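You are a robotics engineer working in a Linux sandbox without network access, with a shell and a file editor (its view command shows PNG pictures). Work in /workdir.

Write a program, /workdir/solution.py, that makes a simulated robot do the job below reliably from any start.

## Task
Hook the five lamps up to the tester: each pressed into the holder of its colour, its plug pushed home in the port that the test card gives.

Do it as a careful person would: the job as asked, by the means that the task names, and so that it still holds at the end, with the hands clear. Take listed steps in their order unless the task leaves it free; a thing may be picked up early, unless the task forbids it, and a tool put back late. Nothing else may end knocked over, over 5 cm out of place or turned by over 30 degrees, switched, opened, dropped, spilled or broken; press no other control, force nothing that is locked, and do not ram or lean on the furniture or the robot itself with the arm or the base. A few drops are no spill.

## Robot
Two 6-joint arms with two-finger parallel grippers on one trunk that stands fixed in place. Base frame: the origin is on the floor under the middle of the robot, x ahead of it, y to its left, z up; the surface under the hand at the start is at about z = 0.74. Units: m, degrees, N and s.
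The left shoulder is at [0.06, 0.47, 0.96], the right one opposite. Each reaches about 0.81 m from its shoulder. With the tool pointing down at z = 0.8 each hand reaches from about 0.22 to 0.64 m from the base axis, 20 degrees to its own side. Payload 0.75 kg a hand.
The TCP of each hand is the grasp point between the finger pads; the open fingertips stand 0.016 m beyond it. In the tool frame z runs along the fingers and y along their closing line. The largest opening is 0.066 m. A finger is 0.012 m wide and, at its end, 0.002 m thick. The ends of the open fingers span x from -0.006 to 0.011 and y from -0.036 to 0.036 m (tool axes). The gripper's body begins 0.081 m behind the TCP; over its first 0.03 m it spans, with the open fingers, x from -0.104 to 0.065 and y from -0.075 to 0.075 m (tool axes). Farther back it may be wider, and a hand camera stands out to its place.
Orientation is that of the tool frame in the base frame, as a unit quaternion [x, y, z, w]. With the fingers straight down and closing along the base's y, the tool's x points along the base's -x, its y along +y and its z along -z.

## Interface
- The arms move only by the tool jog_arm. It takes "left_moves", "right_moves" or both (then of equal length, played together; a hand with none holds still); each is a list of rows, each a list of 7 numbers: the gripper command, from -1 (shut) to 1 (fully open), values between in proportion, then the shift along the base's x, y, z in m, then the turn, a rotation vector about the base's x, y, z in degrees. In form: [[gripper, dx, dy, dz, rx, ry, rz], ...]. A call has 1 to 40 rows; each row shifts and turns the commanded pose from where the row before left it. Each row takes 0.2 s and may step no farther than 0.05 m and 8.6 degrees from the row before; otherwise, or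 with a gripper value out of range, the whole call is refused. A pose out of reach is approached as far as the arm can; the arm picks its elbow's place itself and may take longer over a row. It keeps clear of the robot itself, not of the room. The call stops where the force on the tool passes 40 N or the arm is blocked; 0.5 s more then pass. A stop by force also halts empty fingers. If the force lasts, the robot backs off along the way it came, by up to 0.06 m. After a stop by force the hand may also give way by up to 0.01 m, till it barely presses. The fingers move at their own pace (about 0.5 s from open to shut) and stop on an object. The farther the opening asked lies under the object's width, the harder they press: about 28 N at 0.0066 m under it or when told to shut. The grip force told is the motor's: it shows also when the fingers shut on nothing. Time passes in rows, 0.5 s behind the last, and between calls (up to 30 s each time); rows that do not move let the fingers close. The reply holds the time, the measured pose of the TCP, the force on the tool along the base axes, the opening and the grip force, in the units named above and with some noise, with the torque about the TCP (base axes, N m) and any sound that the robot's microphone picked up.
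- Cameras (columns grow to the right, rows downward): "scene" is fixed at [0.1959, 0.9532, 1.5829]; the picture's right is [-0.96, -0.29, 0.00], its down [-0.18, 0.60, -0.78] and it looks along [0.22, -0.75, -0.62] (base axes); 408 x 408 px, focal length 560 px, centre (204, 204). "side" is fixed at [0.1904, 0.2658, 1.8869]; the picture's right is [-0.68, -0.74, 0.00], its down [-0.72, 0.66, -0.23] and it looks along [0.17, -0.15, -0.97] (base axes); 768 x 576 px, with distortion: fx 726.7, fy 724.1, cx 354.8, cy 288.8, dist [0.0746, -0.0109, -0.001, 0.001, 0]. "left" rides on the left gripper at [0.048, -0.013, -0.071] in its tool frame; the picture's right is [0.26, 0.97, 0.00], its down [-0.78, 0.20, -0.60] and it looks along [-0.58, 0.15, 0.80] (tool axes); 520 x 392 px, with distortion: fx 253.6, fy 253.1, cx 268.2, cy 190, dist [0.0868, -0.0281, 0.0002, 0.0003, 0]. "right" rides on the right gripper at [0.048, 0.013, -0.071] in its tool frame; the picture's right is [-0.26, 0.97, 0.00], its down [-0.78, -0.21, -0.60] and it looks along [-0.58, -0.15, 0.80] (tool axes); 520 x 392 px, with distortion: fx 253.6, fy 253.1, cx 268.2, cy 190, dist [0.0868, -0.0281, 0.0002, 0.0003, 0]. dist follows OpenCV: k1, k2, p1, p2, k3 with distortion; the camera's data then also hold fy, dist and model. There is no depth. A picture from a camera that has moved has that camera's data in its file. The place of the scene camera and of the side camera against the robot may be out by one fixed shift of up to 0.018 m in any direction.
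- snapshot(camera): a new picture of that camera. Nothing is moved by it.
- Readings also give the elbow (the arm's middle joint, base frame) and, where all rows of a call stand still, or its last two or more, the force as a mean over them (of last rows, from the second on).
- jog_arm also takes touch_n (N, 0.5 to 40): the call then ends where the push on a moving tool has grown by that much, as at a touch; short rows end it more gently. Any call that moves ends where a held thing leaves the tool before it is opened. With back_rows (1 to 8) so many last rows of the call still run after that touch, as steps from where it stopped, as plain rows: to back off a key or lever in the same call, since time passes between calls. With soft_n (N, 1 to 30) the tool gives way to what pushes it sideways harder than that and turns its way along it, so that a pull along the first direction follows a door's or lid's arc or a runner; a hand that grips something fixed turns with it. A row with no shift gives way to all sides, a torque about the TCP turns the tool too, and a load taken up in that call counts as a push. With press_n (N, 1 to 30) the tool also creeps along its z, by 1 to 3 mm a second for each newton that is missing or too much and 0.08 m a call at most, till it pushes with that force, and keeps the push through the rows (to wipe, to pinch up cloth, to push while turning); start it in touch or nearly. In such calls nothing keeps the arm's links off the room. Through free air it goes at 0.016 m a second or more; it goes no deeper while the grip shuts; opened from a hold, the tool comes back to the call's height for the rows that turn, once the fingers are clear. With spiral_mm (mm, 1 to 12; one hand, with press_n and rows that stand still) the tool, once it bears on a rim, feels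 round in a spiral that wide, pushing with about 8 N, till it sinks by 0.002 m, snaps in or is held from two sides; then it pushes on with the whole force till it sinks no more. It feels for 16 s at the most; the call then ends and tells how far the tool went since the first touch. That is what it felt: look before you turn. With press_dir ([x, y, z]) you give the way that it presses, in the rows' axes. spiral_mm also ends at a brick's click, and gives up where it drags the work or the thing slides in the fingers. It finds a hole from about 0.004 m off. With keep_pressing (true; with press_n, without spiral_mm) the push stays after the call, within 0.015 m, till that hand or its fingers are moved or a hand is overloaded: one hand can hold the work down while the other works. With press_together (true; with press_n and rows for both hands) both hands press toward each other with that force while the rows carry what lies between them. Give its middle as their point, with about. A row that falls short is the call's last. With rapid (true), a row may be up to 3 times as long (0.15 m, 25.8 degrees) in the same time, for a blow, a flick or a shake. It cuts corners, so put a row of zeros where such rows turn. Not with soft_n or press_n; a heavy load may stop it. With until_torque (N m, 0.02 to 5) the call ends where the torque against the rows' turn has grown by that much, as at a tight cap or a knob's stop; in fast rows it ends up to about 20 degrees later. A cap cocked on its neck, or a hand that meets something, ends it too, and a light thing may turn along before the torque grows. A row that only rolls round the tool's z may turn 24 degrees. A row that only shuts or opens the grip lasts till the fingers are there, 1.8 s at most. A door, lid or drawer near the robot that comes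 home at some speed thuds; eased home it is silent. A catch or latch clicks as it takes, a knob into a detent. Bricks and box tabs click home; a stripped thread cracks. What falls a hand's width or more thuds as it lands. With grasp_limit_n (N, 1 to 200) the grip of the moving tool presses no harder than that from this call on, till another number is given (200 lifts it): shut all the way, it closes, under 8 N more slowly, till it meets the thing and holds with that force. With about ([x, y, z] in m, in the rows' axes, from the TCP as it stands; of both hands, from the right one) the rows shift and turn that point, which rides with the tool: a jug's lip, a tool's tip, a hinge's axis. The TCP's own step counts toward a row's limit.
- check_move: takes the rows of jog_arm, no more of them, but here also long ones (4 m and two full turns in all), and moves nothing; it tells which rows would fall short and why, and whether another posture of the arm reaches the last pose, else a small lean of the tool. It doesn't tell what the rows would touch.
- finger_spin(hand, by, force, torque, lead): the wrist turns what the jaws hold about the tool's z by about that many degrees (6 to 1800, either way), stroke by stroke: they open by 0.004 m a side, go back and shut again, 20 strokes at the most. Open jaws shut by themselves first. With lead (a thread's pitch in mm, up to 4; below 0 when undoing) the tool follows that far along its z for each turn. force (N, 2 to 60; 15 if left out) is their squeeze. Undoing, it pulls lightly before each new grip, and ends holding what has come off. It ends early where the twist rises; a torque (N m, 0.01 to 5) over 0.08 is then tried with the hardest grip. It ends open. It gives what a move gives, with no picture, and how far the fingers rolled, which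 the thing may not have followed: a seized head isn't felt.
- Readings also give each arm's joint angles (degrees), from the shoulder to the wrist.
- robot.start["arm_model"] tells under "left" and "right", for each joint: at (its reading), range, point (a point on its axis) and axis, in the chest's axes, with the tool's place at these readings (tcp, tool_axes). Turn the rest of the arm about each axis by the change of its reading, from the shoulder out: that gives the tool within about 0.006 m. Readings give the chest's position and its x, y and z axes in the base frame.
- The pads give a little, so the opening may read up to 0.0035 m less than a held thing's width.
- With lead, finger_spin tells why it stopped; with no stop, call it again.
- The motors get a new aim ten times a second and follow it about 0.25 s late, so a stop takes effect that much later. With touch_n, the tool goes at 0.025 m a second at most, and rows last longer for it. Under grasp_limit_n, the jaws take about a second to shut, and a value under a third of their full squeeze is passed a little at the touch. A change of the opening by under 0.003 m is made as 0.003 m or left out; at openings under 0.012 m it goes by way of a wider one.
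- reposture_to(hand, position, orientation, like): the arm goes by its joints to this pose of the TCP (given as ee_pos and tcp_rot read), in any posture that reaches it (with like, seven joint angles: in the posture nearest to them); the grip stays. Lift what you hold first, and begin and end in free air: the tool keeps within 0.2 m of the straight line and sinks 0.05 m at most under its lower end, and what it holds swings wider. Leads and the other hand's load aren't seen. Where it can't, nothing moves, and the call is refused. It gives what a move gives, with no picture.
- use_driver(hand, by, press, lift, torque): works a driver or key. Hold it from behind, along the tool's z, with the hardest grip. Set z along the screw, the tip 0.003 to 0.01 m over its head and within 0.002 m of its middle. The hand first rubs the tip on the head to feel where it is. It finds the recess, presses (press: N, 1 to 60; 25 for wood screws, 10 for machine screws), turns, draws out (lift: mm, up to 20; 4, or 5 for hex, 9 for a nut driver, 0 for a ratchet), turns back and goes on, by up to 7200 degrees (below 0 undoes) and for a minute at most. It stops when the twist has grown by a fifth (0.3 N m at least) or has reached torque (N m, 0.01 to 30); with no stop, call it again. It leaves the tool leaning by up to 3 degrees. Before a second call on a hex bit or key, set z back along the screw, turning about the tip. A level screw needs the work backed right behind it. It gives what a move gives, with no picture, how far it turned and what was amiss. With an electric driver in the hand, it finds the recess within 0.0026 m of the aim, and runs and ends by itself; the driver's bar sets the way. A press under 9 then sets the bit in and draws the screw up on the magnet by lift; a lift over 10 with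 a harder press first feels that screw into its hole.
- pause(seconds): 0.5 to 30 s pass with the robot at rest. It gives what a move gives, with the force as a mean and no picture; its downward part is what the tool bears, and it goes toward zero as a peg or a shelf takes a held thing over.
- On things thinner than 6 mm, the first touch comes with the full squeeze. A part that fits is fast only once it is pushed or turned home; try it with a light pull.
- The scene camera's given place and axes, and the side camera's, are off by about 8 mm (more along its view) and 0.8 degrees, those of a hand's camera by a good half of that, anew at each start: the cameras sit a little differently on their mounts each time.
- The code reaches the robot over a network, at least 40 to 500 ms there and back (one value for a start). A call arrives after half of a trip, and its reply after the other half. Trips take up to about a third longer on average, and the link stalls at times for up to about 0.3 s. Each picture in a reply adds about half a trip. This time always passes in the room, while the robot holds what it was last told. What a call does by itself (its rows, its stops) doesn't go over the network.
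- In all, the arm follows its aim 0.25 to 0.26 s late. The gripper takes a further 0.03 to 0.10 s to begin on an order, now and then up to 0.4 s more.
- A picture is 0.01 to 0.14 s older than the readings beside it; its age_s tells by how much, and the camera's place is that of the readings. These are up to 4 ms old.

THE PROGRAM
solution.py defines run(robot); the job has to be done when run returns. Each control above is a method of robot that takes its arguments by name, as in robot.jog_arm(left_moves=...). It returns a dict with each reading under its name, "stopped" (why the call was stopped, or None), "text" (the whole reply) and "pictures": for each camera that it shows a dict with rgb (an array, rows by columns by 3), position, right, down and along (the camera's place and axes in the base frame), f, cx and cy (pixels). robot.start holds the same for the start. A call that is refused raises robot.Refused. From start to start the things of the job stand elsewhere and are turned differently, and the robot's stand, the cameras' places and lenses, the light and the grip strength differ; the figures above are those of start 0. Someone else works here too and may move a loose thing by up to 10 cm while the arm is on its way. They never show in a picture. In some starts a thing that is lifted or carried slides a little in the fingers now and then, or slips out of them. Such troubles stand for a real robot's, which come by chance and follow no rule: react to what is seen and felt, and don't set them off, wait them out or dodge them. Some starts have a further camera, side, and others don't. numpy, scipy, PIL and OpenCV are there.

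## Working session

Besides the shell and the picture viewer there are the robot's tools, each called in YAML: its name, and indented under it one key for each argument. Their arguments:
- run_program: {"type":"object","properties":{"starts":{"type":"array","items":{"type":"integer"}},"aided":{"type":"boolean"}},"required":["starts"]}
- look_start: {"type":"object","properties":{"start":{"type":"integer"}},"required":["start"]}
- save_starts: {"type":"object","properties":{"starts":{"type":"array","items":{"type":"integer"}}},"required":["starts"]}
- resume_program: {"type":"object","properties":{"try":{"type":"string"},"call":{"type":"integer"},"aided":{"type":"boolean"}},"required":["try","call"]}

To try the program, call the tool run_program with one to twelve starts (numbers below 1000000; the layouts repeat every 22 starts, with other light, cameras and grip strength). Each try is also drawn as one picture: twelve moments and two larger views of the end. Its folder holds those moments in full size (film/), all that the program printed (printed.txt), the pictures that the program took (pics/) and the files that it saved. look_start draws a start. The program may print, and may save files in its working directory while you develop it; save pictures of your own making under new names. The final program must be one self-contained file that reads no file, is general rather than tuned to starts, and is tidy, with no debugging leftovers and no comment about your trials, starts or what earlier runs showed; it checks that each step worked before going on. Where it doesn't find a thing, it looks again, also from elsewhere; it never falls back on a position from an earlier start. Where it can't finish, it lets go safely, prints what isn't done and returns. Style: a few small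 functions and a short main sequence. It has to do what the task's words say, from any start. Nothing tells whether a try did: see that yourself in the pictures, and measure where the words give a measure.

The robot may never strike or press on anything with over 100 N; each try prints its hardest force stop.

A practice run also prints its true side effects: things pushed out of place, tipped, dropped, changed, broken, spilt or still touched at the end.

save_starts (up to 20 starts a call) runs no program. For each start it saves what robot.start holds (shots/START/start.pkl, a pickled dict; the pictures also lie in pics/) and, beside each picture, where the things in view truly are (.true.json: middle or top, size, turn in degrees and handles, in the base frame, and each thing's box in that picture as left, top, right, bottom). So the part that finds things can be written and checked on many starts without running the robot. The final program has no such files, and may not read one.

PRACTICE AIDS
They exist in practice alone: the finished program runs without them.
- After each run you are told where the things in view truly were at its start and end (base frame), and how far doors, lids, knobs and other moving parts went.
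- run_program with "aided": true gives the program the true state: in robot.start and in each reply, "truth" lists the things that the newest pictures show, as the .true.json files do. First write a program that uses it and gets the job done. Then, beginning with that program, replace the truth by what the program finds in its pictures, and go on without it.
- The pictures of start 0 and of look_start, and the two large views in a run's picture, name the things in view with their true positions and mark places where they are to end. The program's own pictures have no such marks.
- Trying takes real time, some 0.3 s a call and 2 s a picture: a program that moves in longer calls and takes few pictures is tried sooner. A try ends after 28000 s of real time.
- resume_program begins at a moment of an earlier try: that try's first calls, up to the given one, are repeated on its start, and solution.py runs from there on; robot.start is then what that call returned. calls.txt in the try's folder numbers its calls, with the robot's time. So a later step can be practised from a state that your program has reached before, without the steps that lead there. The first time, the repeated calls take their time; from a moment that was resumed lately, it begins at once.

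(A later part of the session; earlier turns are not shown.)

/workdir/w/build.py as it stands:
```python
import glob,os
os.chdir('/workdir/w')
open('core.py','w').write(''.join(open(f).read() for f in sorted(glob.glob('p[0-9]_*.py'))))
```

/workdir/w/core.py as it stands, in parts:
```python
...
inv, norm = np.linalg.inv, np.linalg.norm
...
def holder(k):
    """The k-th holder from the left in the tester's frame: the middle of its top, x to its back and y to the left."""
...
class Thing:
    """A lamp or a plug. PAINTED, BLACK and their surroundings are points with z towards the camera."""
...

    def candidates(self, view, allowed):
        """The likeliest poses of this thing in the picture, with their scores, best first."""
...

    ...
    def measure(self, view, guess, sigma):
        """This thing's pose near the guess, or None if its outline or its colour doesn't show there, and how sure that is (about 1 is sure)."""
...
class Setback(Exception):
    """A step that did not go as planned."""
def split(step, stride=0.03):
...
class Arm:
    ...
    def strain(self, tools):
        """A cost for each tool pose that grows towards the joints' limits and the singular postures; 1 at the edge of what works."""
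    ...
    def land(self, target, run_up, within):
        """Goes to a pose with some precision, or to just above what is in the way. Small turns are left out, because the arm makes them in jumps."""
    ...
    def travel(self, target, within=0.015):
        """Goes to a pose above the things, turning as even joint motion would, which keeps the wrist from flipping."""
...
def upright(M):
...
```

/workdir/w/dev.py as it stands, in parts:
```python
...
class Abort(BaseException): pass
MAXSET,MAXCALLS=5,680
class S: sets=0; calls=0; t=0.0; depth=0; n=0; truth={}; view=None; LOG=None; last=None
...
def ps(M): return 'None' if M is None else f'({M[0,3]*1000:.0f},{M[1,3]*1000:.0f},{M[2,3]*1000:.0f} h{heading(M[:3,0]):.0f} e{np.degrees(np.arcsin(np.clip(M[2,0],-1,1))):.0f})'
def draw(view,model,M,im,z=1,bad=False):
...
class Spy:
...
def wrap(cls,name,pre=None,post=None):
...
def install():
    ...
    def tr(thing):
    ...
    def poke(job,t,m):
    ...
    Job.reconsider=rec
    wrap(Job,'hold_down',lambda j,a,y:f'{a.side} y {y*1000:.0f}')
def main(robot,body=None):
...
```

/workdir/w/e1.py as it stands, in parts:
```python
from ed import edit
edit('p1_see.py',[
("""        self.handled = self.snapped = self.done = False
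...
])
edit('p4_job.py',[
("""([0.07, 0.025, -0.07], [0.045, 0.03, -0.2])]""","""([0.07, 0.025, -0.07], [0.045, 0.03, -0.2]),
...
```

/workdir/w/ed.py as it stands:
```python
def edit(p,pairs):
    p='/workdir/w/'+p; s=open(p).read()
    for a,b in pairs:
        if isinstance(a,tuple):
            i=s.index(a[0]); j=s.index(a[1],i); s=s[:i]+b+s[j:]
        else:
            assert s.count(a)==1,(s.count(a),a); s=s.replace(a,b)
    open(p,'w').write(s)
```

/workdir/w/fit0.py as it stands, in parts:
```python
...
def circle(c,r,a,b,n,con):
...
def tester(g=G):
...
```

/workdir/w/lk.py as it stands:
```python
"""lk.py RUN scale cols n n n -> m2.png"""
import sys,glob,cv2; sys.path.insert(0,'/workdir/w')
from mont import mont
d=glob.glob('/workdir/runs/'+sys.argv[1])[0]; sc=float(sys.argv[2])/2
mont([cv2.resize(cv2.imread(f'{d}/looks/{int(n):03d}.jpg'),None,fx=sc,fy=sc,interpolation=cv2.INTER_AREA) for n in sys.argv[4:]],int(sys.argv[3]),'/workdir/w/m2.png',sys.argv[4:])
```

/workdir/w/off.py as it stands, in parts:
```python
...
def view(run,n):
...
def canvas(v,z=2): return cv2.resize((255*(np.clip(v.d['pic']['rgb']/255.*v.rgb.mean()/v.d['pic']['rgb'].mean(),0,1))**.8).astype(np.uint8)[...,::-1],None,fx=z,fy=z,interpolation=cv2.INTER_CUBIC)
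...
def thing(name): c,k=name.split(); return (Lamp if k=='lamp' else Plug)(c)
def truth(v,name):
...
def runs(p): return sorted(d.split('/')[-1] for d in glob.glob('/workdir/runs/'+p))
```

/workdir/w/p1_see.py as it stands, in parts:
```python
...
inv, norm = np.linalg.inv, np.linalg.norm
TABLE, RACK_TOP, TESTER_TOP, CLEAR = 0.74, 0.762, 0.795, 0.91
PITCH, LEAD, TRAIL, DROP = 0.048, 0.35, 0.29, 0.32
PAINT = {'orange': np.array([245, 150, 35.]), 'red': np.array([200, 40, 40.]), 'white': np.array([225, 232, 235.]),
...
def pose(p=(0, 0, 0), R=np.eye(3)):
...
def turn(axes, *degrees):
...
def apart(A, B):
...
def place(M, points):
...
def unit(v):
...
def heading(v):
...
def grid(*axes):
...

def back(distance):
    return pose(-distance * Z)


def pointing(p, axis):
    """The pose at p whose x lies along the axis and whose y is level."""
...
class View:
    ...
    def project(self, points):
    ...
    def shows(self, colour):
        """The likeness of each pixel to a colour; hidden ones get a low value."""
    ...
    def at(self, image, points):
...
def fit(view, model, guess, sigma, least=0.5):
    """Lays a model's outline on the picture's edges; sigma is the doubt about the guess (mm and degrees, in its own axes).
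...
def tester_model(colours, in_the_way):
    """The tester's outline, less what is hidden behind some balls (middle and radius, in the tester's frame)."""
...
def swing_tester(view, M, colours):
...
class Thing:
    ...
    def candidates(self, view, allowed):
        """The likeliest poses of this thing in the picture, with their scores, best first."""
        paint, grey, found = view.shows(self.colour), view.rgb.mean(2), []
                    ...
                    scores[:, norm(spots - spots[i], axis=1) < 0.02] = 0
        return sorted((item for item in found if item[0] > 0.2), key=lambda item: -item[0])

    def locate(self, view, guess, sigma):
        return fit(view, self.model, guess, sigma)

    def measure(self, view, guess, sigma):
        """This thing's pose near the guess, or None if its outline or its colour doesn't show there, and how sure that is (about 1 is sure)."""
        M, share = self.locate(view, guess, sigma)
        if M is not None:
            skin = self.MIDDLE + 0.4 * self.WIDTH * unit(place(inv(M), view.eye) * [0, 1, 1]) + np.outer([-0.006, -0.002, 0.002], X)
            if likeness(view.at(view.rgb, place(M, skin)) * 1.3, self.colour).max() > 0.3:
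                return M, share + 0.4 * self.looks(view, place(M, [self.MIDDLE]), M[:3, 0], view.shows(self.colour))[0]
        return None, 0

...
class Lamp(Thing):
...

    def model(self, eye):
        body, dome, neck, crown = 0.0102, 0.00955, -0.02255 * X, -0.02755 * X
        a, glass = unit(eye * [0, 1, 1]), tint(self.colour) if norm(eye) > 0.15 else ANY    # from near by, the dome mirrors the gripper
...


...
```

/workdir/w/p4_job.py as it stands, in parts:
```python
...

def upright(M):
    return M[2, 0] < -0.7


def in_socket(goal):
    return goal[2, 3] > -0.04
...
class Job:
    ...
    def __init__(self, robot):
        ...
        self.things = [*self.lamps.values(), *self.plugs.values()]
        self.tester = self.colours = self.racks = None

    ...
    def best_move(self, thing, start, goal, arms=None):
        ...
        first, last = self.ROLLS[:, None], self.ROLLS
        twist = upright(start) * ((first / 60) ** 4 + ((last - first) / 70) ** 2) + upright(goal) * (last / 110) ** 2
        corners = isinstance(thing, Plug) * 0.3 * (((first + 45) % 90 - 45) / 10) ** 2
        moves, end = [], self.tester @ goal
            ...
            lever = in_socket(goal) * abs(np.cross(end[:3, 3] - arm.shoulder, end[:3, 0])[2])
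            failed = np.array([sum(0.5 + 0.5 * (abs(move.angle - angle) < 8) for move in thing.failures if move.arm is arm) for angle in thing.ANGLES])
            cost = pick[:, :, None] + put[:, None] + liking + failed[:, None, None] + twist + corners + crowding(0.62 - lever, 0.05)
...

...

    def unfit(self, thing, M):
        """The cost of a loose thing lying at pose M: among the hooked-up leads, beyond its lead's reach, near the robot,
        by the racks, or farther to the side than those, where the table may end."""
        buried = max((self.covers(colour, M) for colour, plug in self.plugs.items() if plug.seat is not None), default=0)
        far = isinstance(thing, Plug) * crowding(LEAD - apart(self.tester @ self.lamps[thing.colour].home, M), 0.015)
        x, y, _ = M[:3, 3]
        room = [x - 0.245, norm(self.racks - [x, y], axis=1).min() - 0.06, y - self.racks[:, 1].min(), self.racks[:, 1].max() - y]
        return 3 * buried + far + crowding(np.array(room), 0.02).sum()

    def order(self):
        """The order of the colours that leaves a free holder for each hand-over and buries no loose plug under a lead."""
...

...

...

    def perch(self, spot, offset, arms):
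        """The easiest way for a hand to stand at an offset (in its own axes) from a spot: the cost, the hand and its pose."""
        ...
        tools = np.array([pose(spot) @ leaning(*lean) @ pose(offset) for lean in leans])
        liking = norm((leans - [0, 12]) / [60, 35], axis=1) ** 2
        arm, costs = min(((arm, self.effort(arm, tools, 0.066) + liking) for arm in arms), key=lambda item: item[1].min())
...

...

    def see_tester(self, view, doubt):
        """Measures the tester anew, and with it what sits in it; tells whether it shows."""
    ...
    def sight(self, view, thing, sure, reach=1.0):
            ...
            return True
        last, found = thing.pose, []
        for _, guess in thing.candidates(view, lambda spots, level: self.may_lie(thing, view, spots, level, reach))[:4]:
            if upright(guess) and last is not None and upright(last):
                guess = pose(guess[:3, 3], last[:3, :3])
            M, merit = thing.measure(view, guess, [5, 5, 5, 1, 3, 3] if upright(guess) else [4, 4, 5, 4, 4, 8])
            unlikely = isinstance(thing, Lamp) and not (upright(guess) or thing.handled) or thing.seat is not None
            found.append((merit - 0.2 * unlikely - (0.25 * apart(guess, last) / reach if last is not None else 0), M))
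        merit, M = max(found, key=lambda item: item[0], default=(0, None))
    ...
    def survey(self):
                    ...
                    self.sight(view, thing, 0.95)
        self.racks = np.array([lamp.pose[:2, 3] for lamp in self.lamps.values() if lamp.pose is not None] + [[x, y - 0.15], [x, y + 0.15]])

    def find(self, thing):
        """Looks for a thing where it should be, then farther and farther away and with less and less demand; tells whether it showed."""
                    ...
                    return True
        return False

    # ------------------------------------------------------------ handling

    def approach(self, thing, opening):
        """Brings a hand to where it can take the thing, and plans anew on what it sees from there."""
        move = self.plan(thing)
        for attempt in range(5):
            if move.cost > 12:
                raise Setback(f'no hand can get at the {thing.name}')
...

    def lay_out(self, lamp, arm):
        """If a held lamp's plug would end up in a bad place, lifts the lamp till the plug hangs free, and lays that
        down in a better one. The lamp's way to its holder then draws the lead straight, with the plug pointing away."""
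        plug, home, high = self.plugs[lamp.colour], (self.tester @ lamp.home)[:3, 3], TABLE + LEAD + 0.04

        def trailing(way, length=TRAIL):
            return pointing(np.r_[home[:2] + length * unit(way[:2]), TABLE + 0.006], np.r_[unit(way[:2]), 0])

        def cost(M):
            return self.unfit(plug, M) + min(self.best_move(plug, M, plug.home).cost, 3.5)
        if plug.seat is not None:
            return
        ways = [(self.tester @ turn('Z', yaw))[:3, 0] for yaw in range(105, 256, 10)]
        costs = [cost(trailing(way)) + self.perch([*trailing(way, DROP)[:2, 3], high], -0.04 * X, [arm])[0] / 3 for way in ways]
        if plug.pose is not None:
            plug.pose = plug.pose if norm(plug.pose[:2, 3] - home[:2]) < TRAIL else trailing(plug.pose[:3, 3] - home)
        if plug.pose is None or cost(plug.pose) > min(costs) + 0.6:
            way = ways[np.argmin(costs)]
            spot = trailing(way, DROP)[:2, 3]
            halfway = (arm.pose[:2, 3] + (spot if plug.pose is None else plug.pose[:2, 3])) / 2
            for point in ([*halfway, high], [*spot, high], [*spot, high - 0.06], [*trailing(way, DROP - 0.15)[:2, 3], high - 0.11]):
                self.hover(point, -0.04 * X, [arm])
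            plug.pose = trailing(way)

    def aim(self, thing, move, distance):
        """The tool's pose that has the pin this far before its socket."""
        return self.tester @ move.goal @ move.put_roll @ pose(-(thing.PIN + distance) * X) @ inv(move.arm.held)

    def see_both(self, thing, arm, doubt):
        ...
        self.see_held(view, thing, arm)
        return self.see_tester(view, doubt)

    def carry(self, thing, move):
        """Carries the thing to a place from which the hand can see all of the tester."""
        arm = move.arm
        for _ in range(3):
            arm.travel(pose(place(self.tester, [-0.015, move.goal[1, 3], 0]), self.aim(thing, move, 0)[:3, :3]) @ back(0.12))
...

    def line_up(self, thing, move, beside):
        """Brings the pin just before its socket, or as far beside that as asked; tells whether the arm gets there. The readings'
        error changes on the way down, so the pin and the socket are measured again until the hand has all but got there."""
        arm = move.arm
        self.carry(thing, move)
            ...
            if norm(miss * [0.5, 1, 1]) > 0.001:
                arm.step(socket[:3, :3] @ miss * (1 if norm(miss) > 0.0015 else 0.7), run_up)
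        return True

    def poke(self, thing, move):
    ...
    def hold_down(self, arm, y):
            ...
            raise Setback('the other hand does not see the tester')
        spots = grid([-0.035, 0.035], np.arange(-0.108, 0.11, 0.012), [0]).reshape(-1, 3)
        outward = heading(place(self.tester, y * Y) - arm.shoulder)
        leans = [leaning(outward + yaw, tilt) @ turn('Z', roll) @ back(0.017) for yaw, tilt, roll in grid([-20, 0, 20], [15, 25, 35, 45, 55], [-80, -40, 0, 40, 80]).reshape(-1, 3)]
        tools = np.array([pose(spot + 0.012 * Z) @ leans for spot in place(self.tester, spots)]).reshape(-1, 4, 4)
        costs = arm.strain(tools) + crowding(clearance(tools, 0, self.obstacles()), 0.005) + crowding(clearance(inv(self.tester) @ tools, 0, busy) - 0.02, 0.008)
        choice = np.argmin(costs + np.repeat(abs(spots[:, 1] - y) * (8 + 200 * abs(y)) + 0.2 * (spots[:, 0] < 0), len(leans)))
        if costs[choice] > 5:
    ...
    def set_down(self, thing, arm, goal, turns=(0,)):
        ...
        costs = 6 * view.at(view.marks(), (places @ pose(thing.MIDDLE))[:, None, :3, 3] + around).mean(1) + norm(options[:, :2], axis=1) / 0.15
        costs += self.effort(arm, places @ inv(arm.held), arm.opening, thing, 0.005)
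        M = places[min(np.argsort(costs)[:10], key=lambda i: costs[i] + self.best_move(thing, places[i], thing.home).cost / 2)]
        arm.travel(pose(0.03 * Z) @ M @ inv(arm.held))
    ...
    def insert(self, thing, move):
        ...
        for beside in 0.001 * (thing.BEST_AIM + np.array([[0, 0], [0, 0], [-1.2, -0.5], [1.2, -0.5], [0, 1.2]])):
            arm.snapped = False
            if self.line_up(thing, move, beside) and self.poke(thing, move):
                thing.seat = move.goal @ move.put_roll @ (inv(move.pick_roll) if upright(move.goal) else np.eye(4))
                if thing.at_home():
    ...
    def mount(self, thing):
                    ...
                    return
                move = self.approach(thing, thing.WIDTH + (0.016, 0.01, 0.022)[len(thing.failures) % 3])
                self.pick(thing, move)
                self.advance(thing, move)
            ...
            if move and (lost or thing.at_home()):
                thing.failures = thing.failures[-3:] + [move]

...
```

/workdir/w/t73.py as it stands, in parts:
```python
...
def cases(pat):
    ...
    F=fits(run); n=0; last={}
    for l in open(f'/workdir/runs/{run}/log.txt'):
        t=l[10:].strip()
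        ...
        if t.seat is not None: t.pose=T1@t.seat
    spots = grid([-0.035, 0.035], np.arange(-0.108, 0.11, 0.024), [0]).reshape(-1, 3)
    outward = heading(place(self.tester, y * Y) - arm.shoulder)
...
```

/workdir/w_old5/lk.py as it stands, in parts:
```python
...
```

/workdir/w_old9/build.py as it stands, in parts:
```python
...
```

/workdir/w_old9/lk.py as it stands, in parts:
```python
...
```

```bash
cd /workdir/w; python3 lg.py 036_start10 165 200 1 | grep -v "land\|see_held" | cut -c1-130 | head -36; python3 lk.py 036_start10 0.5 3 45 47 49 159 161 163
```

```text
165  #45 look right [ 333. -305. 832.] [ 13. 24. 113. 31. 71. 34.]
165  fit tester 0.10 (480,-182,787 h-12 e-4) FAIL
165  !! SETBACK the green lamp is not where it was
165  PRINT the green lamp is not where it was; trying again
165  recover
166  find green lamp
168  #46 look right [ 206. -260. 937.] [ 62. -18. 134. -10. 59. 67.]
168  fit tester 0.97 (479,-184,783 h-12 e-4) d[-0.8 -2.9 -3.3 -0.3 0.2 0.1]
168  fit green lamp 0.78 (267,-259,748 h143 e9) d[-3.7 0.2 -2.3 -0.1 -8.8 -1.1]
168  find -> (267,-259,748 h143 e9) true [0.298, -0.269, 0.751] tilt 90
168  plan -> right cost 1.93 angle 150 rolls -180,20 goal (0,-96,2 h0 e-90)
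170  #47 look right [ 331. -305. 827.] [ 14. 24. 113. 30. 71. 33.]
170  fit tester 0.10 (479,-184,783 h-12 e-4) FAIL
170  !! SETBACK the green lamp is not where it was
170  PRINT the green lamp is not where it was; trying again
170  recover
171  find green lamp
173  #48 look right [ 201. -263. 937.] [ 63. -19. 134. -11. 60. 67.]
173  fit tester 0.97 (478,-185,783 h-11 e-4) d[-0.5 -0.5 0.0 -0.0 0.0 0.1]
173  fit green lamp 0.75 (268,-260,747 h143 e9) d[-4.2 0.6 -3.4 -0.1 -8.7 -0.6]
173  find -> (268,-260,747 h143 e9) true [0.298, -0.269, 0.751] tilt 90
173  plan -> right cost 2.02 angle 150 rolls -180,20 goal (0,-96,2 h0 e-90)
175  #49 look right [ 335. -305. 828.] [ 14. 25. 113. 30. 71. 33.]
175  fit tester 0.11 (478,-185,783 h-11 e-4) FAIL
175  fit green lamp 0.88 (300,-252,759 h141 e3) d[-5.5 2.0 8.0 -0.1 -2.7 -2.6]
175  approach -> right cost 1.50 angle 145 rolls 170,20 goal (0,-96,2 h0 e-90)
177  #50 look right [ 332. -289. 792.] [ 13. 28. 119. 41. 60. 20.]
177  fit green lamp 0.87 (301,-256,757 h141 e5) d[-3.3 2.5 -1.1 0.0 -1.9 0.1]
179  pick -> opening 0.0197 off [-0.4 -0.0 0.3 -0.0 0.0 0.0]
180  left (264,-64,746 h132 e0)
182  #51 look right [ 368. -229. 864.] [ 61. 22. 117. -60. 63. 132.]
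182  fit green lamp 0.81 (375,-234,839 h154 e-89) d[-0.7 0.2 1.0 0.0 -3.0 -0.1]
182  fit tester 0.87 (485,-188,785 h-12 e-2) d[7.0 -2.4 1.9 0.5 -1.5 -0.8]
184  #52 look right [ 453. -281. 859.] [ 45. 23. 114. -67. 53. 126.]
184  fit green lamp 0.87 (459,-284,833 h129 e-86) d[0.0 0.0 -1.0 -0.0 0.7 -0.2]
184  fit tester 0.76 (492,-180,792 h-12 e-2) d[4.8 9.7 7.3 0.9 -0.3 0.2]
```

View /workdir/w/m2.png

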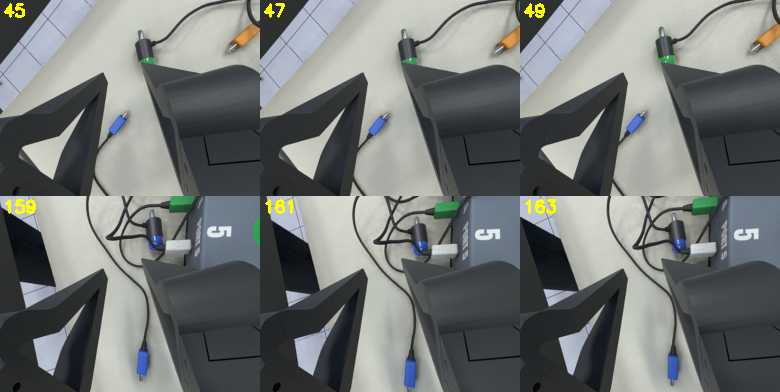

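```bash
cd /workdir/w; cat > t74.py <<'E'
from off import *
import inspect,textwrap
src=textwrap.dedent(inspect.getsource(Thing.candidates)).replace('> 0.2)','> 0.0)'); d={}; exec(src,core.__dict__,d); Thing.candidates=d['candidates']
for run in runs('03[3-6]*'):
    n=0
    for l in open(f'/workdir/runs/{run}/log.txt'):
        t=l[10:].strip()
        if t.startswith('#'): n=int(t.split()[0][1:])
        if t.startswith('!! SETBACK') and 'not where' in t:
            name=' '.join(t.split()[3:5]); v=view(run,n); th=thing(name); tr=truth(v,name)
            c=th.candidates(v,lambda s,l:(norm(s-v.eye,axis=1)<.3)&(l<.8))[:3]
            out=[]
            for s,g in c:
                M,m=th.measure(v,g,[5,5,5,1,3,3] if upright(g) else [4,4,5,4,4,8]); out.append(f'{s:.2f}/{m:.2f}{ps(g)}')
            print(run,n,name,tr and tr['centre'],*out)
E
python3 t74.py
```

```text
034_start11 68 white plug [0.33, 0.035, 0.746] 0.68/0.00(363,24,746 h180 e0) 0.62/0.00(407,59,746 h84 e0) 0.47/0.00(325,-155,746 h-60 e0)
034_start16 40 green plug [0.306, -0.039, 0.753] 0.53/1.12(291,-42,746 h180 e0)
034_start16 42 green plug [0.306, -0.039, 0.753] 0.48/1.17(293,-42,746 h180 e0)
034_start5 31 red plug [0.313, -0.015, 0.754] 0.48/0.99(297,-12,746 h180 e0)
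034_start5 33 red plug [0.313, -0.015, 0.754] 0.49/0.68(303,-12,746 h180 e0)
034_start5 35 red plug [0.313, -0.015, 0.754] 0.56/1.00(297,-12,746 h180 e0)
034_start5 37 red plug [0.313, -0.015, 0.754] 0.62/1.04(303,-12,746 h180 e0)
034_start5 39 red plug [0.313, -0.015, 0.754] 0.60/1.01(303,-12,746 h180 e0)
034_start5 41 red plug [0.313, -0.015, 0.754] 0.62/0.96(303,-12,746 h180 e0)
034_start8 86 white plug [0.316, -0.101, 0.755] 0.68/0.68(295,-104,746 h132 e0) 0.63/0.65(323,-169,746 h-84 e0) 0.58/0.00(302,-97,746 h-120 e0)
034_start8 88 white plug [0.316, -0.101, 0.755] 0.77/0.74(295,-104,746 h132 e0) 0.66/0.61(321,-167,746 h-84 e0) 0.66/0.00(237,-79,746 h-12 e0)
034_start8 90 white plug [0.316, -0.101, 0.755] 0.74/0.66(295,-104,746 h132 e0) 0.69/0.62(313,-157,746 h-96 e0) 0.66/0.50(303,-1,746 h84 e0)
034_start8 92 white plug [0.316, -0.101, 0.755] 0.74/0.61(300,-97,746 h120 e0) 0.64/0.55(321,-165,746 h-84 e0) 0.60/0.64(307,-61,746 h-96 e0)
034_start8 95 white plug [0.316, -0.101, 0.755] 0.82/0.65(287,-102,746 h-144 e0) 0.70/0.00(221,-98,746 h48 e0) 0.69/0.96(307,-98,746 h-144 e0)
036_start10 45 green lamp [0.298, -0.269, 0.751] 0.12/0.88(297,-245,750 h144 e0)
036_start10 47 green lamp [0.298, -0.269, 0.751] 0.06/0.88(297,-245,750 h144 e0)
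036_start10 159 blue lamp [0.351, -0.173, 0.751] 0.54/0.00(303,-308,750 h48 e0) 0.53/0.00(371,-171,750 h84 e0) 0.46/0.00(294,-316,762 h0 e-90)
036_start10 161 blue lamp [0.351, -0.173, 0.751] 0.65/0.00(303,-310,750 h48 e0) 0.40/0.00(377,-174,750 h72 e0) 0.36/0.00(294,-318,762 h0 e-90)
036_start10 163 blue lamp [0.351, -0.173, 0.751] 0.64/0.00(301,-308,750 h48 e0) 0.51/0.00(375,-172,750 h72 e0) 0.46/0.49(292,-314,762 h0 e-90)
036_start6 101 white plug [0.178, -0.001, 0.723] 0.91/0.00(253,33,746 h-12 e0) 0.77/0.63(245,112,746 h36 e0) 0.70/0.58(353,-66,746 h180 e0)
036_start6 108 white plug [0.178, -0.001, 0.723] 0.52/0.55(339,58,746 h-144 e0) 0.48/0.56(449,90,746 h180 e0) 0.47/0.58(374,102,746 h72 e0)
```

```bash
cd /workdir/w; python3 - <<'E'
from ed import edit
edit('p1_see.py',[
("PITCH, LEAD, TRAIL, DROP = 0.048, 0.35, 0.29, 0.32","PITCH, LEAD, TRAIL = 0.048, 0.35, 0.32"),
('"""The likeliest poses of this thing in the picture, with their scores, best first."""','"""The likeliest poses of this thing in the picture."""'),
("return sorted((item for item in found if item[0] > 0.2), key=lambda item: -item[0])","return [M for score, M in sorted(found, key=lambda item: -item[0])[:4] if score > 0.05]"),
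])
edit('p4_job.py',[
("self.tester = self.colours = self.racks = None","self.tester = self.colours = self.racks = self.front = None"),
(("    def unfit(self","    def order("),'''    def unfit(self, thing, M):
        """The cost of a loose thing lying at pose M: among the hooked-up leads, beyond its lead's reach,
        by the racks, or farther out than anything lay at first, where the table may end."""
        buried = max((self.covers(colour, M) for colour, plug in self.plugs.items() if plug.seat is not None), default=0)
        far = isinstance(thing, Plug) * crowding(LEAD - apart(self.tester @ self.lamps[thing.colour].home, M), 0.012)
        x, y, _ = M[:3, 3]
        room = [2 * (x - self.front), norm(self.racks - [x, y], axis=1).min() - 0.06, y - self.racks[:, 1].min(), self.racks[:, 1].max() - y]
        return 3 * buried + far + crowding(np.array(room), 0.02).sum()

'''),
(("    def see_tester(self","        if M is not None:\n            self.tester = M"),'''    def see_tester(self, view, doubt, least=0.55):
        """Measures the tester anew, and with it what sits in it; tells whether it shows."""
        model = tester_model(self.colours, [ball for thing in self.things for ball in thing.balls()])
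        M, share = fit(view, model, self.tester, [doubt] * 3 + [doubt / 3] * 3, least)
        for seek in (lambda: swing_tester(view, self.tester, self.colours), lambda: spot_tester(view, self.colours)[0]):
            guess = seek() if share < 0.65 else None
            if guess is not None:
                M, share = max((M, share), fit(view, model, guess, [8, 8, 8, 3, 3, 3], least), key=lambda item: item[1])
'''),
("""+ [[x, y - 0.15], [x, y + 0.15]])
""","""+ [[x, y - 0.15], [x, y + 0.15]])
        self.front = max(min([plug.pose[0, 3] for plug in self.plugs.values() if plug.pose is not None] + [x - 0.18]), 0.245)
"""),
(("        last, found = thing.pose, []","            M, merit = thing.measure(view, guess"),'''        last, found = thing.pose, []
        guesses = thing.candidates(view, lambda spots, level: self.may_lie(thing, view, spots, level, reach))
        if last is not None:
            unturned = [pose(place(M, thing.MIDDLE), last[:3, :3]) @ pose(-thing.MIDDLE) for M in guesses if upright(M) == upright(last)]
            guesses = [M for M in guesses if not (upright(M) and upright(last))] + [M for M in unturned if upright(M) or reach < 1 and apart(M, last) < 0.04]
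        for guess in guesses:
'''),
("        return self.see_tester(view, doubt)\n","        return self.see_tester(view, doubt, 0.4)\n"),
("np.arange(-0.108, 0.11, 0.012)","np.arange(-0.108, 0.11, 0.024)"),
("grid([-20, 0, 20], [15, 25, 35, 45, 55], [-80, -40, 0, 40, 80])","grid([-35, -18, 0, 18, 35], [25, 42, 55], [-95, -70, -35, 0, 35, 70, 95])"),
("busy) - 0.02, 0.008)","busy) - 0.012, 0.008)"),
("choice = np.argmin(costs + np.repeat(","choice = np.argmin(costs + 100 * (costs > 5) + np.repeat("),
("""        costs += self.effort(arm, places @ inv(arm.held), arm.opening, thing, 0.005)
""","""        costs += self.effort(arm, places @ inv(arm.held), arm.opening, thing, 0.005) + crowding(places[:, 0, 3] - self.front, 0.01)
"""),
(("        def trailing(way, length=TRAIL):","    def aim("),'''        def trailing(way, length=TRAIL):
            return pointing(np.r_[home[:2] + length * unit(way[:2]), TABLE + 0.006], np.r_[unit(way[:2]), 0])

        def cost(M):
            return self.unfit(plug, M) + min(self.best_move(plug, M, plug.home).cost, 3.5)
        if plug.seat is not None:
            return
        ways = [(self.tester @ turn('Z', yaw))[:3, 0] for yaw in range(108, 253, 8)]
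        costs = [cost(trailing(way)) + self.perch([*trailing(way)[:2, 3], high], -0.04 * X, [arm], 0.2)[0] for way in ways]
        if plug.pose is not None:
            plug.pose = plug.pose if norm(plug.pose[:2, 3] - home[:2]) < TRAIL - 0.03 else trailing(plug.pose[:3, 3] - home)
        if plug.pose is None or cost(plug.pose) > min(costs) + 0.3:
            way = ways[np.argmin(costs)]
            spot = trailing(way)[:2, 3]
            halfway = (arm.pose[:2, 3] + (spot if plug.pose is None else plug.pose[:2, 3])) / 2
            for point in ([*halfway, high], [*spot, high], [*spot, high - 0.06], [*trailing(way, TRAIL - 0.15)[:2, 3], high - 0.11]):
                arm.travel(self.perch(point, -0.04 * X, [arm], 0.2)[2], 0.03)
            plug.pose = trailing(way)

'''),
("def perch(self, spot, offset, arms):","def perch(self, spot, offset, arms, plumb=1.0):"),
("liking = norm((leans - [0, 12]) / [60, 35], axis=1) ** 2","liking = plumb * norm((leans - [0, 12]) / [60, 35], axis=1) ** 2"),
])
E
python3 build.py; python3 lint.py; cat > t68.py <<'E'
from off import *
for run in runs(sys.argv[1]):
    out=run[9:]+': '; j0=None
    for l in open(f'/workdir/runs/{run}/log.txt'):
        if 'mount ==' in l and l.strip().endswith('lamp'):
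            c=int(l[:4]); col=l.split()[-2]
            job=pickle.load(open(f'/workdir/runs/{run}/state_{c}.pkl','rb'))
            if j0 is None:
                j0=job; front=max(min([p.pose[0,3] for p in j0.plugs.values() if p.pose is not None]+[j0.tester[0,3]-.18]),.245); out+=f'T{ps(job.tester)} front {front:.3f} n{sum(p.pose is not None for p in j0.plugs.values())} '
            job.front=front
            lamp=job.lamps[col]; plug=job.plugs[col]
            if lamp.pose is None: continue
            m=job.plan(lamp)
            if m.goal is not lamp.home: m=job.best_move(lamp,job.tester@m.goal,lamp.home)
            H=[]; m.arm.travel=lambda p,*a:H.append(p); t0=time.time()
            job.lay_out(lamp,m.arm); dt=time.time()-t0
            b=job.best_move(plug,plug.pose,plug.home)
            out+=f"{col[0]}{m.arm.side[0].upper()}{'*%.1f'%m.arm.strain(np.array(H))[1] if H else ' '}({plug.pose[0,3]*100:.0f},{plug.pose[1,3]*100:.0f} h{heading(plug.pose[:3,0]):.0f}) u{job.unfit(plug,plug.pose):.1f} {b.arm.side[0].upper()}{b.cost:.1f}; "
    print(out)
E
python3 t68.py '036*'
```

```text
finger_model unused {'eye'}
read_digits unused {'middle'}
unknown attrs set()
never used set()
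1327 lines, longest 190
0: T(521,51,795 h-0 e-4) front 0.299 n5 oL (42,4 h-83) u0.0 L1.5; rR*0.1(36,-17 h-122) u0.2 R7.2; gL*0.0(44,26 h107) u0.3 L1.5; bR (30,-14 h85) u0.8 R3.2; wL*0.0(44,35 h107) u0.4 L1.6; 
10: T(470,-160,784 h-10 e-4) front 0.256 n5 rR (34,-24 h96) u0.0 R0.7; gR*0.1(38,4 h103) u0.6 R0.8; wR*0.1(29,7 h127) u0.2 R0.9; oR*0.0(35,-37 h-121) u0.3 R1.2; bR (31,-34 h91) u0.1 R0.7; 
12: T(573,-167,801 h10 e1) front 0.288 n5 rR (48,-17 h76) u0.0 R0.8; bR (40,-26 h77) u0.0 R0.7; wR (34,7 h136) u0.1 R1.9; gR*0.1(39,0 h127) u0.3 R1.2; oL*0.0(30,13 h142) u0.7 R4.8; 
13: T(451,-17,801 h-10 e1) front 0.245 n5 oL (34,-3 h-89) u0.0 L1.2; gL*0.0(39,20 h95) u0.4 L1.3; rR*0.0(29,-25 h-121) u0.3 R3.9; wL*0.0(28,25 h119) u0.7 L2.7; bR (27,-26 h107) u0.4 R1.5; 
14: T(503,56,795 h-10 e-1) front 0.281 n5 oL (39,5 h-88) u0.0 L0.7; gL*0.1(43,27 h97) u0.3 L1.1; rR*0.1(31,-16 h-128) u0.3 L4.6; wL*0.0(40,36 h104) u0.2 L0.9; bR (33,-22 h107) u1.6 R3.9; 
16: T(418,21,795 h3 e1) front 0.245 n4 rR (25,-1 h93) u0.8 R4.3; gL*0.0(31,22 h110) u0.2 L2.3; oL (34,2 h-90) u3.0 L5.7; bR*7.7(36,28 h101) u0.3 L0.9; wL*0.0(35,31 h108) u0.7 L1.9; 
4: T(492,-147,798 h8 e1) front 0.245 n4 gR (31,1 h128) u0.1 R0.7; rR*0.0(34,-39 h-116) u0.7 R1.0; wR (27,8 h134) u0.2 R1.2; oL*0.0(30,22 h124) u0.3 L7.7; bR*0.1(29,7 h127) u0.1 R1.0; 
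5: T(431,-8,801 h-8 e1) front 0.247 n3 oL (32,-2 h-93) u0.0 L1.1; rR*0.0(29,-27 h-116) u1.1 R2.9; wL*0.0(32,29 h108) u1.1 L1.9; gL*0.1(35,19 h100) u0.3 L2.0; bR*7.6(36,24 h100) u0.3 L1.1; 
6: T(511,-55,800 h-10 e1) front 0.265 n4 rR (33,-4 h76) u0.0 R2.0; oL (38,-9 h-72) u0.0 L1.4; gR*0.1(26,8 h133) u2.1 R0.9; bR*0.0(28,-33 h-133) u2.2 R2.8; wL*0.0(30,19 h131) u0.2 L6.6; 
7: T(494,29,792 h-3 e-3) front 0.245 n3 oL (34,-1 h-81) u0.0 L0.9; gL*0.0(39,24 h108) u0.6 L1.6; wL*0.0(35,32 h115) u0.4 L2.0; bR*0.0(24,-22 h-141) u1.8 R3.6; rR*0.0(32,-20 h-124) u0.3 R5.8; 
8: T(478,-102,805 h-2 e2) front 0.245 n5 rR (30,-13 h90) u0.0 R1.0; gR*0.6(35,9 h109) u0.3 R1.0; oL (32,-9 h-95) u2.8 L1.8; bR*0.2(24,11 h133) u2.5 R1.5; wL (24,13 h-97) u1.4 L20.9; 
9: T(537,-61,797 h-13 e1) front 0.264 n5 gR*0.1(29,7 h135) u0.2 R1.2; oL (38,2 h-102) u0.3 L1.1; rR*0.0(31,-26 h-134) u0.2 R4.4; wL (38,21 h115) u0.1 L4.1; bR*0.2(26,9 h143) u1.2 L2.3; 
```

```bash
cd /workdir/w; python3 - <<'E'
from ed import edit
edit('p4_job.py',[
(("    def lay_out(self","    def aim("),'''    def lay_out(self, lamp, arm):
        """If a held lamp's plug would end up in a bad place, lifts the lamp till the plug hangs free, sets that
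        down in a better one and draws the lead straight, so that the plug lies flat and points away from the holder."""
        plug, home, high = self.plugs[lamp.colour], (self.tester @ lamp.home)[:2, 3], TABLE + LEAD + 0.04

        def trailing(way, length):
            return pointing([*home + length * unit(way[:2]), TABLE + 0.006], np.r_[unit(way[:2]), 0])

        def above(spot, height):
            return self.perch([*spot[:2], height], -0.04 * X, [arm], 0.2)

        def onward(M):
            return min(self.best_move(plug, M, plug.home).cost, 3.5)
        if plug.seat is not None:
            return
        places = [trailing((self.tester @ turn('Z', yaw))[:3, 0], length) for yaw in range(108, 253, 8) for length in (TRAIL, 0.26, 0.2)]
        costs = [self.unfit(plug, M) + above(M[:3, 3], high)[0] + 5 * (TRAIL - norm(M[:2, 3] - home)) for M in places]
        cost, M = min(((costs[i] + onward(places[i]), places[i]) for i in np.argsort(costs)[:20]), key=lambda item: item[0])
        if plug.pose is not None and norm(plug.pose[:2, 3] - home) > TRAIL - 0.03:
            plug.pose = trailing(plug.pose[:2, 3] - home, TRAIL)
        if plug.pose is None or self.unfit(plug, plug.pose) + onward(plug.pose) > cost + 0.3:
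            halfway = (arm.pose + (M if plug.pose is None else plug.pose))[:3, 3] / 2
            arm.travel(above(halfway, high)[2], 0.03)
            for drawn, lower in ((0, 0), (0, 0.06), (0.15, 0.11), (0.27, 0.2)):
                arm.travel(above(place(M, -drawn * X), high - lower)[2], 0.03)
            plug.pose = M

'''),
("y - self.racks[:, 1].min(), self.racks[:, 1].max() - y]","y + 0.025 - self.racks[:, 1].min(), self.racks[:, 1].max() + 0.025 - y]"),
])
E
python3 build.py; python3 lint.py; python3 t68.py '036*'
```

```text
finger_model unused {'eye'}
read_digits unused {'middle'}
unknown attrs set()
never used set()
1330 lines, longest 190
0: T(521,51,795 h-0 e-4) front 0.299 n5 oL (42,4 h-83) u0.0 L1.5; rR*0.1(33,-8 h-138) u0.0 L2.0; gL*0.0(44,26 h107) u0.3 L1.5; bR (30,-14 h85) u0.8 R3.2; wL*0.0(44,35 h107) u0.2 L1.6; 
10: T(470,-160,784 h-10 e-4) front 0.256 n5 rR (34,-24 h96) u0.0 R0.7; gR*0.0(27,-20 h159) u0.3 R0.6; wR*0.1(29,7 h127) u0.1 R0.9; oR*0.0(35,-37 h-121) u0.2 R1.2; bR (31,-34 h91) u0.0 R0.7; 
12: T(573,-167,801 h10 e1) front 0.288 n5 rR (48,-17 h76) u0.0 R0.8; bR (40,-26 h77) u0.0 R0.7; wR*0.0(47,-40 h-113) u0.1 R0.8; gR*0.1(48,-42 h-121) u0.3 R0.9; oL*0.1(30,-0 h166) u0.4 R1.6; 
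13: T(451,-17,801 h-10 e1) front 0.245 n5 oL (34,-3 h-89) u0.0 L1.2; gL*0.0(39,20 h95) u0.4 L1.3; rR*0.0(29,-25 h-121) u0.2 R3.9; wL*0.0(42,23 h95) u0.2 L1.5; bR (27,-26 h107) u0.2 R1.5; 
14: T(503,56,795 h-10 e-1) front 0.281 n5 oL (39,5 h-88) u0.0 L0.7; gL*0.1(43,27 h97) u0.3 L1.1; rR*0.0(34,-11 h-128) u0.5 L2.6; wL*0.0(40,36 h104) u0.2 L0.9; bR (33,-22 h107) u0.5 R3.9; 
16: T(418,21,795 h3 e1) front 0.245 n4 rR*0.1(27,-7 h-137) u0.1 L1.1; gL*0.0(31,22 h110) u0.2 L2.3; oL*0.0(36,29 h106) u0.1 L1.0; bR*0.0(33,-22 h-115) u0.4 R2.8; wL*0.0(35,31 h108) u0.3 L1.9; 
4: T(492,-147,798 h8 e1) front 0.245 n4 gR (31,1 h128) u0.1 R0.7; rR*0.0(34,-39 h-116) u0.3 R1.0; wR (27,8 h134) u0.2 R1.2; oL*0.1(29,3 h156) u0.0 R1.4; bR*0.1(29,7 h127) u0.1 R1.0; 
5: T(431,-8,801 h-8 e1) front 0.247 n3 oL (32,-2 h-93) u0.0 L1.1; rR*0.0(28,-11 h-140) u0.1 L2.1; wL*0.1(37,24 h100) u0.1 L1.6; gL*0.1(35,19 h100) u0.3 L2.0; bR*0.0(33,-25 h-116) u0.2 R2.6; 
6: T(511,-55,800 h-10 e1) front 0.265 n4 rR (33,-4 h76) u0.0 R2.0; oL (38,-9 h-72) u0.0 L1.4; gR*0.1(28,-13 h173) u0.2 R0.6; bR*0.0(38,-32 h-117) u0.5 R1.8; wL*0.1(27,6 h155) u1.4 R1.7; 
7: T(494,29,792 h-3 e-3) front 0.245 n3 oL (34,-1 h-81) u0.0 L0.9; gL*0.0(39,24 h108) u0.6 L1.6; wL*0.0(35,32 h115) u0.3 L2.0; bR*0.1(25,9 h155) u1.8 L1.2; rR*0.1(26,-4 h-156) u1.7 L1.1; 
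8: T(478,-102,805 h-2 e2) front 0.245 n5 rR (30,-13 h90) u0.0 R1.0; gR*0.1(26,-16 h165) u0.3 R0.5; oL*0.0(42,19 h106) u0.3 L2.4; bR*0.0(38,-37 h-107) u0.5 R0.9; wL*0.0(26,11 h133) u0.2 R2.2; 
9: T(537,-61,797 h-13 e1) front 0.264 n5 gR*0.1(29,-3 h151) u0.1 R0.7; oL (38,2 h-102) u0.3 L1.1; rR*0.1(29,5 h162) u0.6 L1.7; wL*0.1(28,4 h153) u0.8 R1.2; bR*0.0(39,-33 h-121) u0.2 R2.1; 
```

```bash
cd /workdir/w; python3 - <<'E'
from ed import edit
edit('p1_see.py',[
("""def back(distance):""","""def upright(M):
    return M[2, 0] < -0.7


def back(distance):"""),
("""    def model(self, eye):
        body, dome""","""    def locate(self, view, guess, sigma):
        \"\"\"The lead leaves a lamp along -z; on one that lies, that is the side which shows darker.\"\"\"
        M, share = super().locate(view, guess if upright(guess) else pointing(guess[:3, 3], guess[:3, 0]), sigma)
        if M is None or upright(M):
            return M, share
        stub = grid([-0.009, -0.007], [0], [-0.013, -0.016, -0.019])
        return min((M @ turn('X', roll) for roll in (-90, 90)), key=lambda M: view.at(view.rgb, place(M, stub)).mean()), share

    def model(self, eye):
        body, dome"""),
])
edit('p4_job.py',[
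("""def upright(M):
    return M[2, 0] < -0.7


""",""),
("(0.15, 0.11), (0.27, 0.2))","(0.15, 0.11), (0.25, 0.205))"),
("""        twist = upright(start) * ((first / 60) ** 4 + ((last - first) / 70) ** 2) + upright(goal) * (last / 110) ** 2
""","""        twist = upright(start) * (first / 60) ** 4 + upright(goal) * (((last - first) / 70) ** 2 + (last / 110) ** 2 + (last / 75) ** 4)
"""),
(("    def line_up(self","        arm = move.arm\n        self.carry"),'''    def line_up(self, thing, move, beside):
        """Brings the pin just before its socket, or as far beside that as asked. The readings' error changes
        on the way down, so the pin and the socket are measured again until the hand has all but got there."""
'''),
("""                return False
            arm.land(lookout""","""                raise Setback('the socket is out of reach')
            arm.land(lookout"""),
("""0.7), run_up)
        return True
""","""0.7), run_up)
"""),
("""            arm.snapped = False
            if self.line_up(thing, move, beside) and self.poke(thing, move):
""","""            arm.snapped = entered = False
            with contextlib.suppress(Setback):
                self.line_up(thing, move, beside)
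                entered = self.poke(thing, move)
            if arm.opening < 0.006:
                raise Setback(f'the {thing.name} slipped out of the fingers')
            if entered:
"""),
])
s=open('dev.py').read()
s=s.replace("    wrap(Job,'hold_down'","    wrap(Job,'line_up'); wrap(Job,'insert'); wrap(Job,'advance')\n    wrap(Job,'hold_down'").replace("MAXSET,MAXCALLS=5,680","MAXSET,MAXCALLS=9,680")
open('dev.py','w').write(s)
E
python3 build.py; python3 lint.py; cat > t75.py <<'E'
from off import *
ims=[]
job=pickle.load(open('/workdir/runs/036_start10/state_125.pkl','rb')); job.front=.256
for n,c in ((44,'green'),(45,'green'),(49,'green'),(50,'green'),(158,'blue'),(159,'blue'),(160,'blue'),(161,'blue')):
    v=view('036_start10',n); t=job.lamps[c]; t.handled=True; job.see_tester(v,9)
    if n in(44,158): t.pose=None
    r=job.sight(v,t,.55,1.0 if n in (44,158,160) else .15); m=job.plan(t)
    print(n,r,ps(t.pose),t.pose[:3,2].round(1),m.arm.side,round(m.cost,1),m.angle,[round(np.degrees(np.arctan2(R[2,1],R[1,1]))) for R in (m.pick_roll,m.put_roll)],ps(m.goal))
    im=canvas(v,3); draw(v,t.model,t.pose,im,3); cv2.circle(im,tuple((v.project(place(t.pose,[-.008,0,-.016]))*3).astype(int).tolist()),4,(0,255,255),-1)
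    c=(v.project(t.pose[:3,3])*3).astype(int); ims.append(cv2.copyMakeBorder(im,150,150,150,150,0)[c[1]:c[1]+300,c[0]:c[0]+300])
cv2.imwrite('m2.png',np.vstack([np.hstack(ims[:4]),np.hstack(ims[4:])]))
E
python3 t75.py
```

```text
finger_model unused {'eye'}
read_digits unused {'middle'}
unknown attrs set()
never used set()
1342 lines, longest 190
44 True (269,-256,750 h142 e9) [-0.6 -0.8  0. ] right 2.9 145 [-90, -60] (0,-96,2 h0 e-90)
45 True (300,-252,759 h141 e2) [-0.6 -0.8 -0. ] right 2.3 140 [-100, -60] (0,-96,2 h0 e-90)
49 True (300,-252,759 h141 e3) [-0.6 -0.8 -0. ] right 2.4 140 [-100, -60] (0,-96,2 h0 e-90)
50 True (301,-256,757 h141 e5) [-0.6 -0.8 -0. ] right 2.9 145 [-100, -60] (0,-96,2 h0 e-90)
158 True (335,-161,746 h77 e9) [ 1.  -0.2 -0. ] right 2.7 145 [90, 30] (0,-48,2 h0 e-90)
159 False (335,-161,746 h77 e9) [ 1.  -0.2 -0. ] right 2.7 145 [90, 30] (0,-48,2 h0 e-90)
160 True (334,-160,750 h75 e3) [ 1.  -0.3 -0. ] right 2.2 140 [90, 30] (0,-48,2 h0 e-90)
161 False (334,-160,750 h75 e3) [ 1.  -0.3 -0. ] right 2.2 140 [90, 30] (0,-48,2 h0 e-90)
```

View /workdir/w/m2.png

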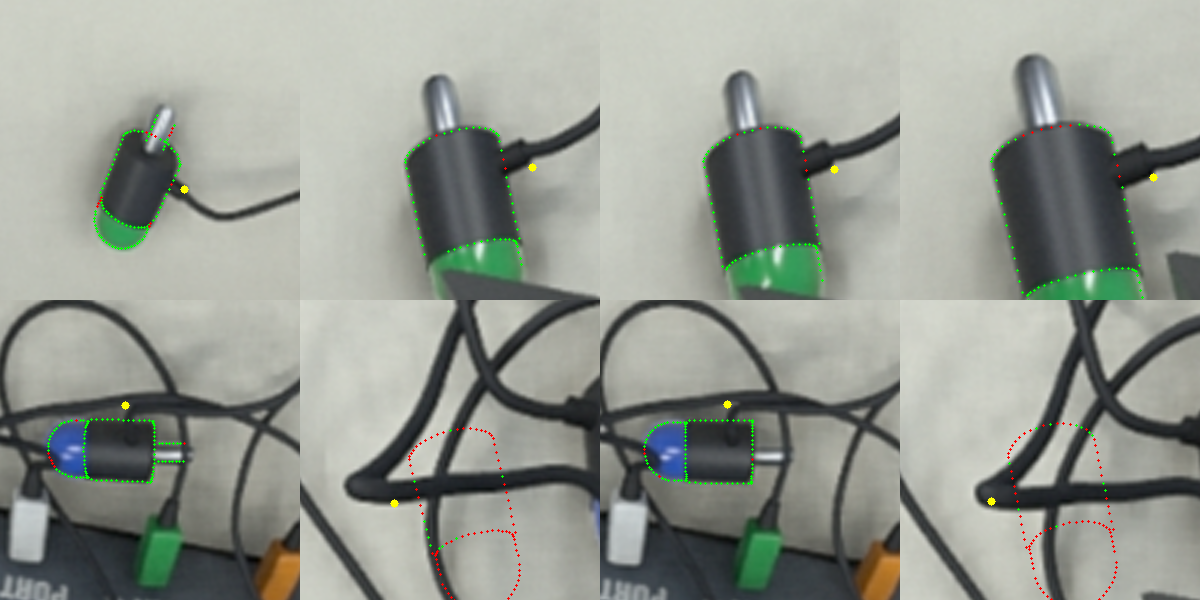

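```bash
cd /workdir/w; python3 - <<'E'
from ed import edit
edit('p1_see.py',[("grid([-0.009, -0.007], [0]","grid([-0.0075, -0.0055], [0]")])
edit('p4_job.py',[
("""    def approach(self, thing, opening):
        \"\"\"Brings a hand to where it can take the thing, and plans anew on what it sees from there.\"\"\"
        move = self.plan(thing)
""","""    def approach(self, thing, move):
        \"\"\"Brings a hand to where it can take the thing, and plans anew on what it sees from there.\"\"\"
        opening = thing.WIDTH + (0.016, 0.01, 0.022)[len(thing.failures) % 3]
"""),
("""                move = self.approach(thing, thing.WIDTH + (0.016, 0.01, 0.022)[len(thing.failures) % 3])
""","""                move = self.plan(thing)
                move = self.approach(thing, move)
"""),
("thing.failures = thing.failures[-3:] + [move]","thing.failures.append(move)"),
("for move in thing.failures if move.arm","for move in thing.failures[-4:] if move.arm"),
])
E
python3 build.py; python3 lint.py
```

```text
finger_model unused {'eye'}
read_digits unused {'middle'}
unknown attrs set()
never used set()
1343 lines, longest 190
```

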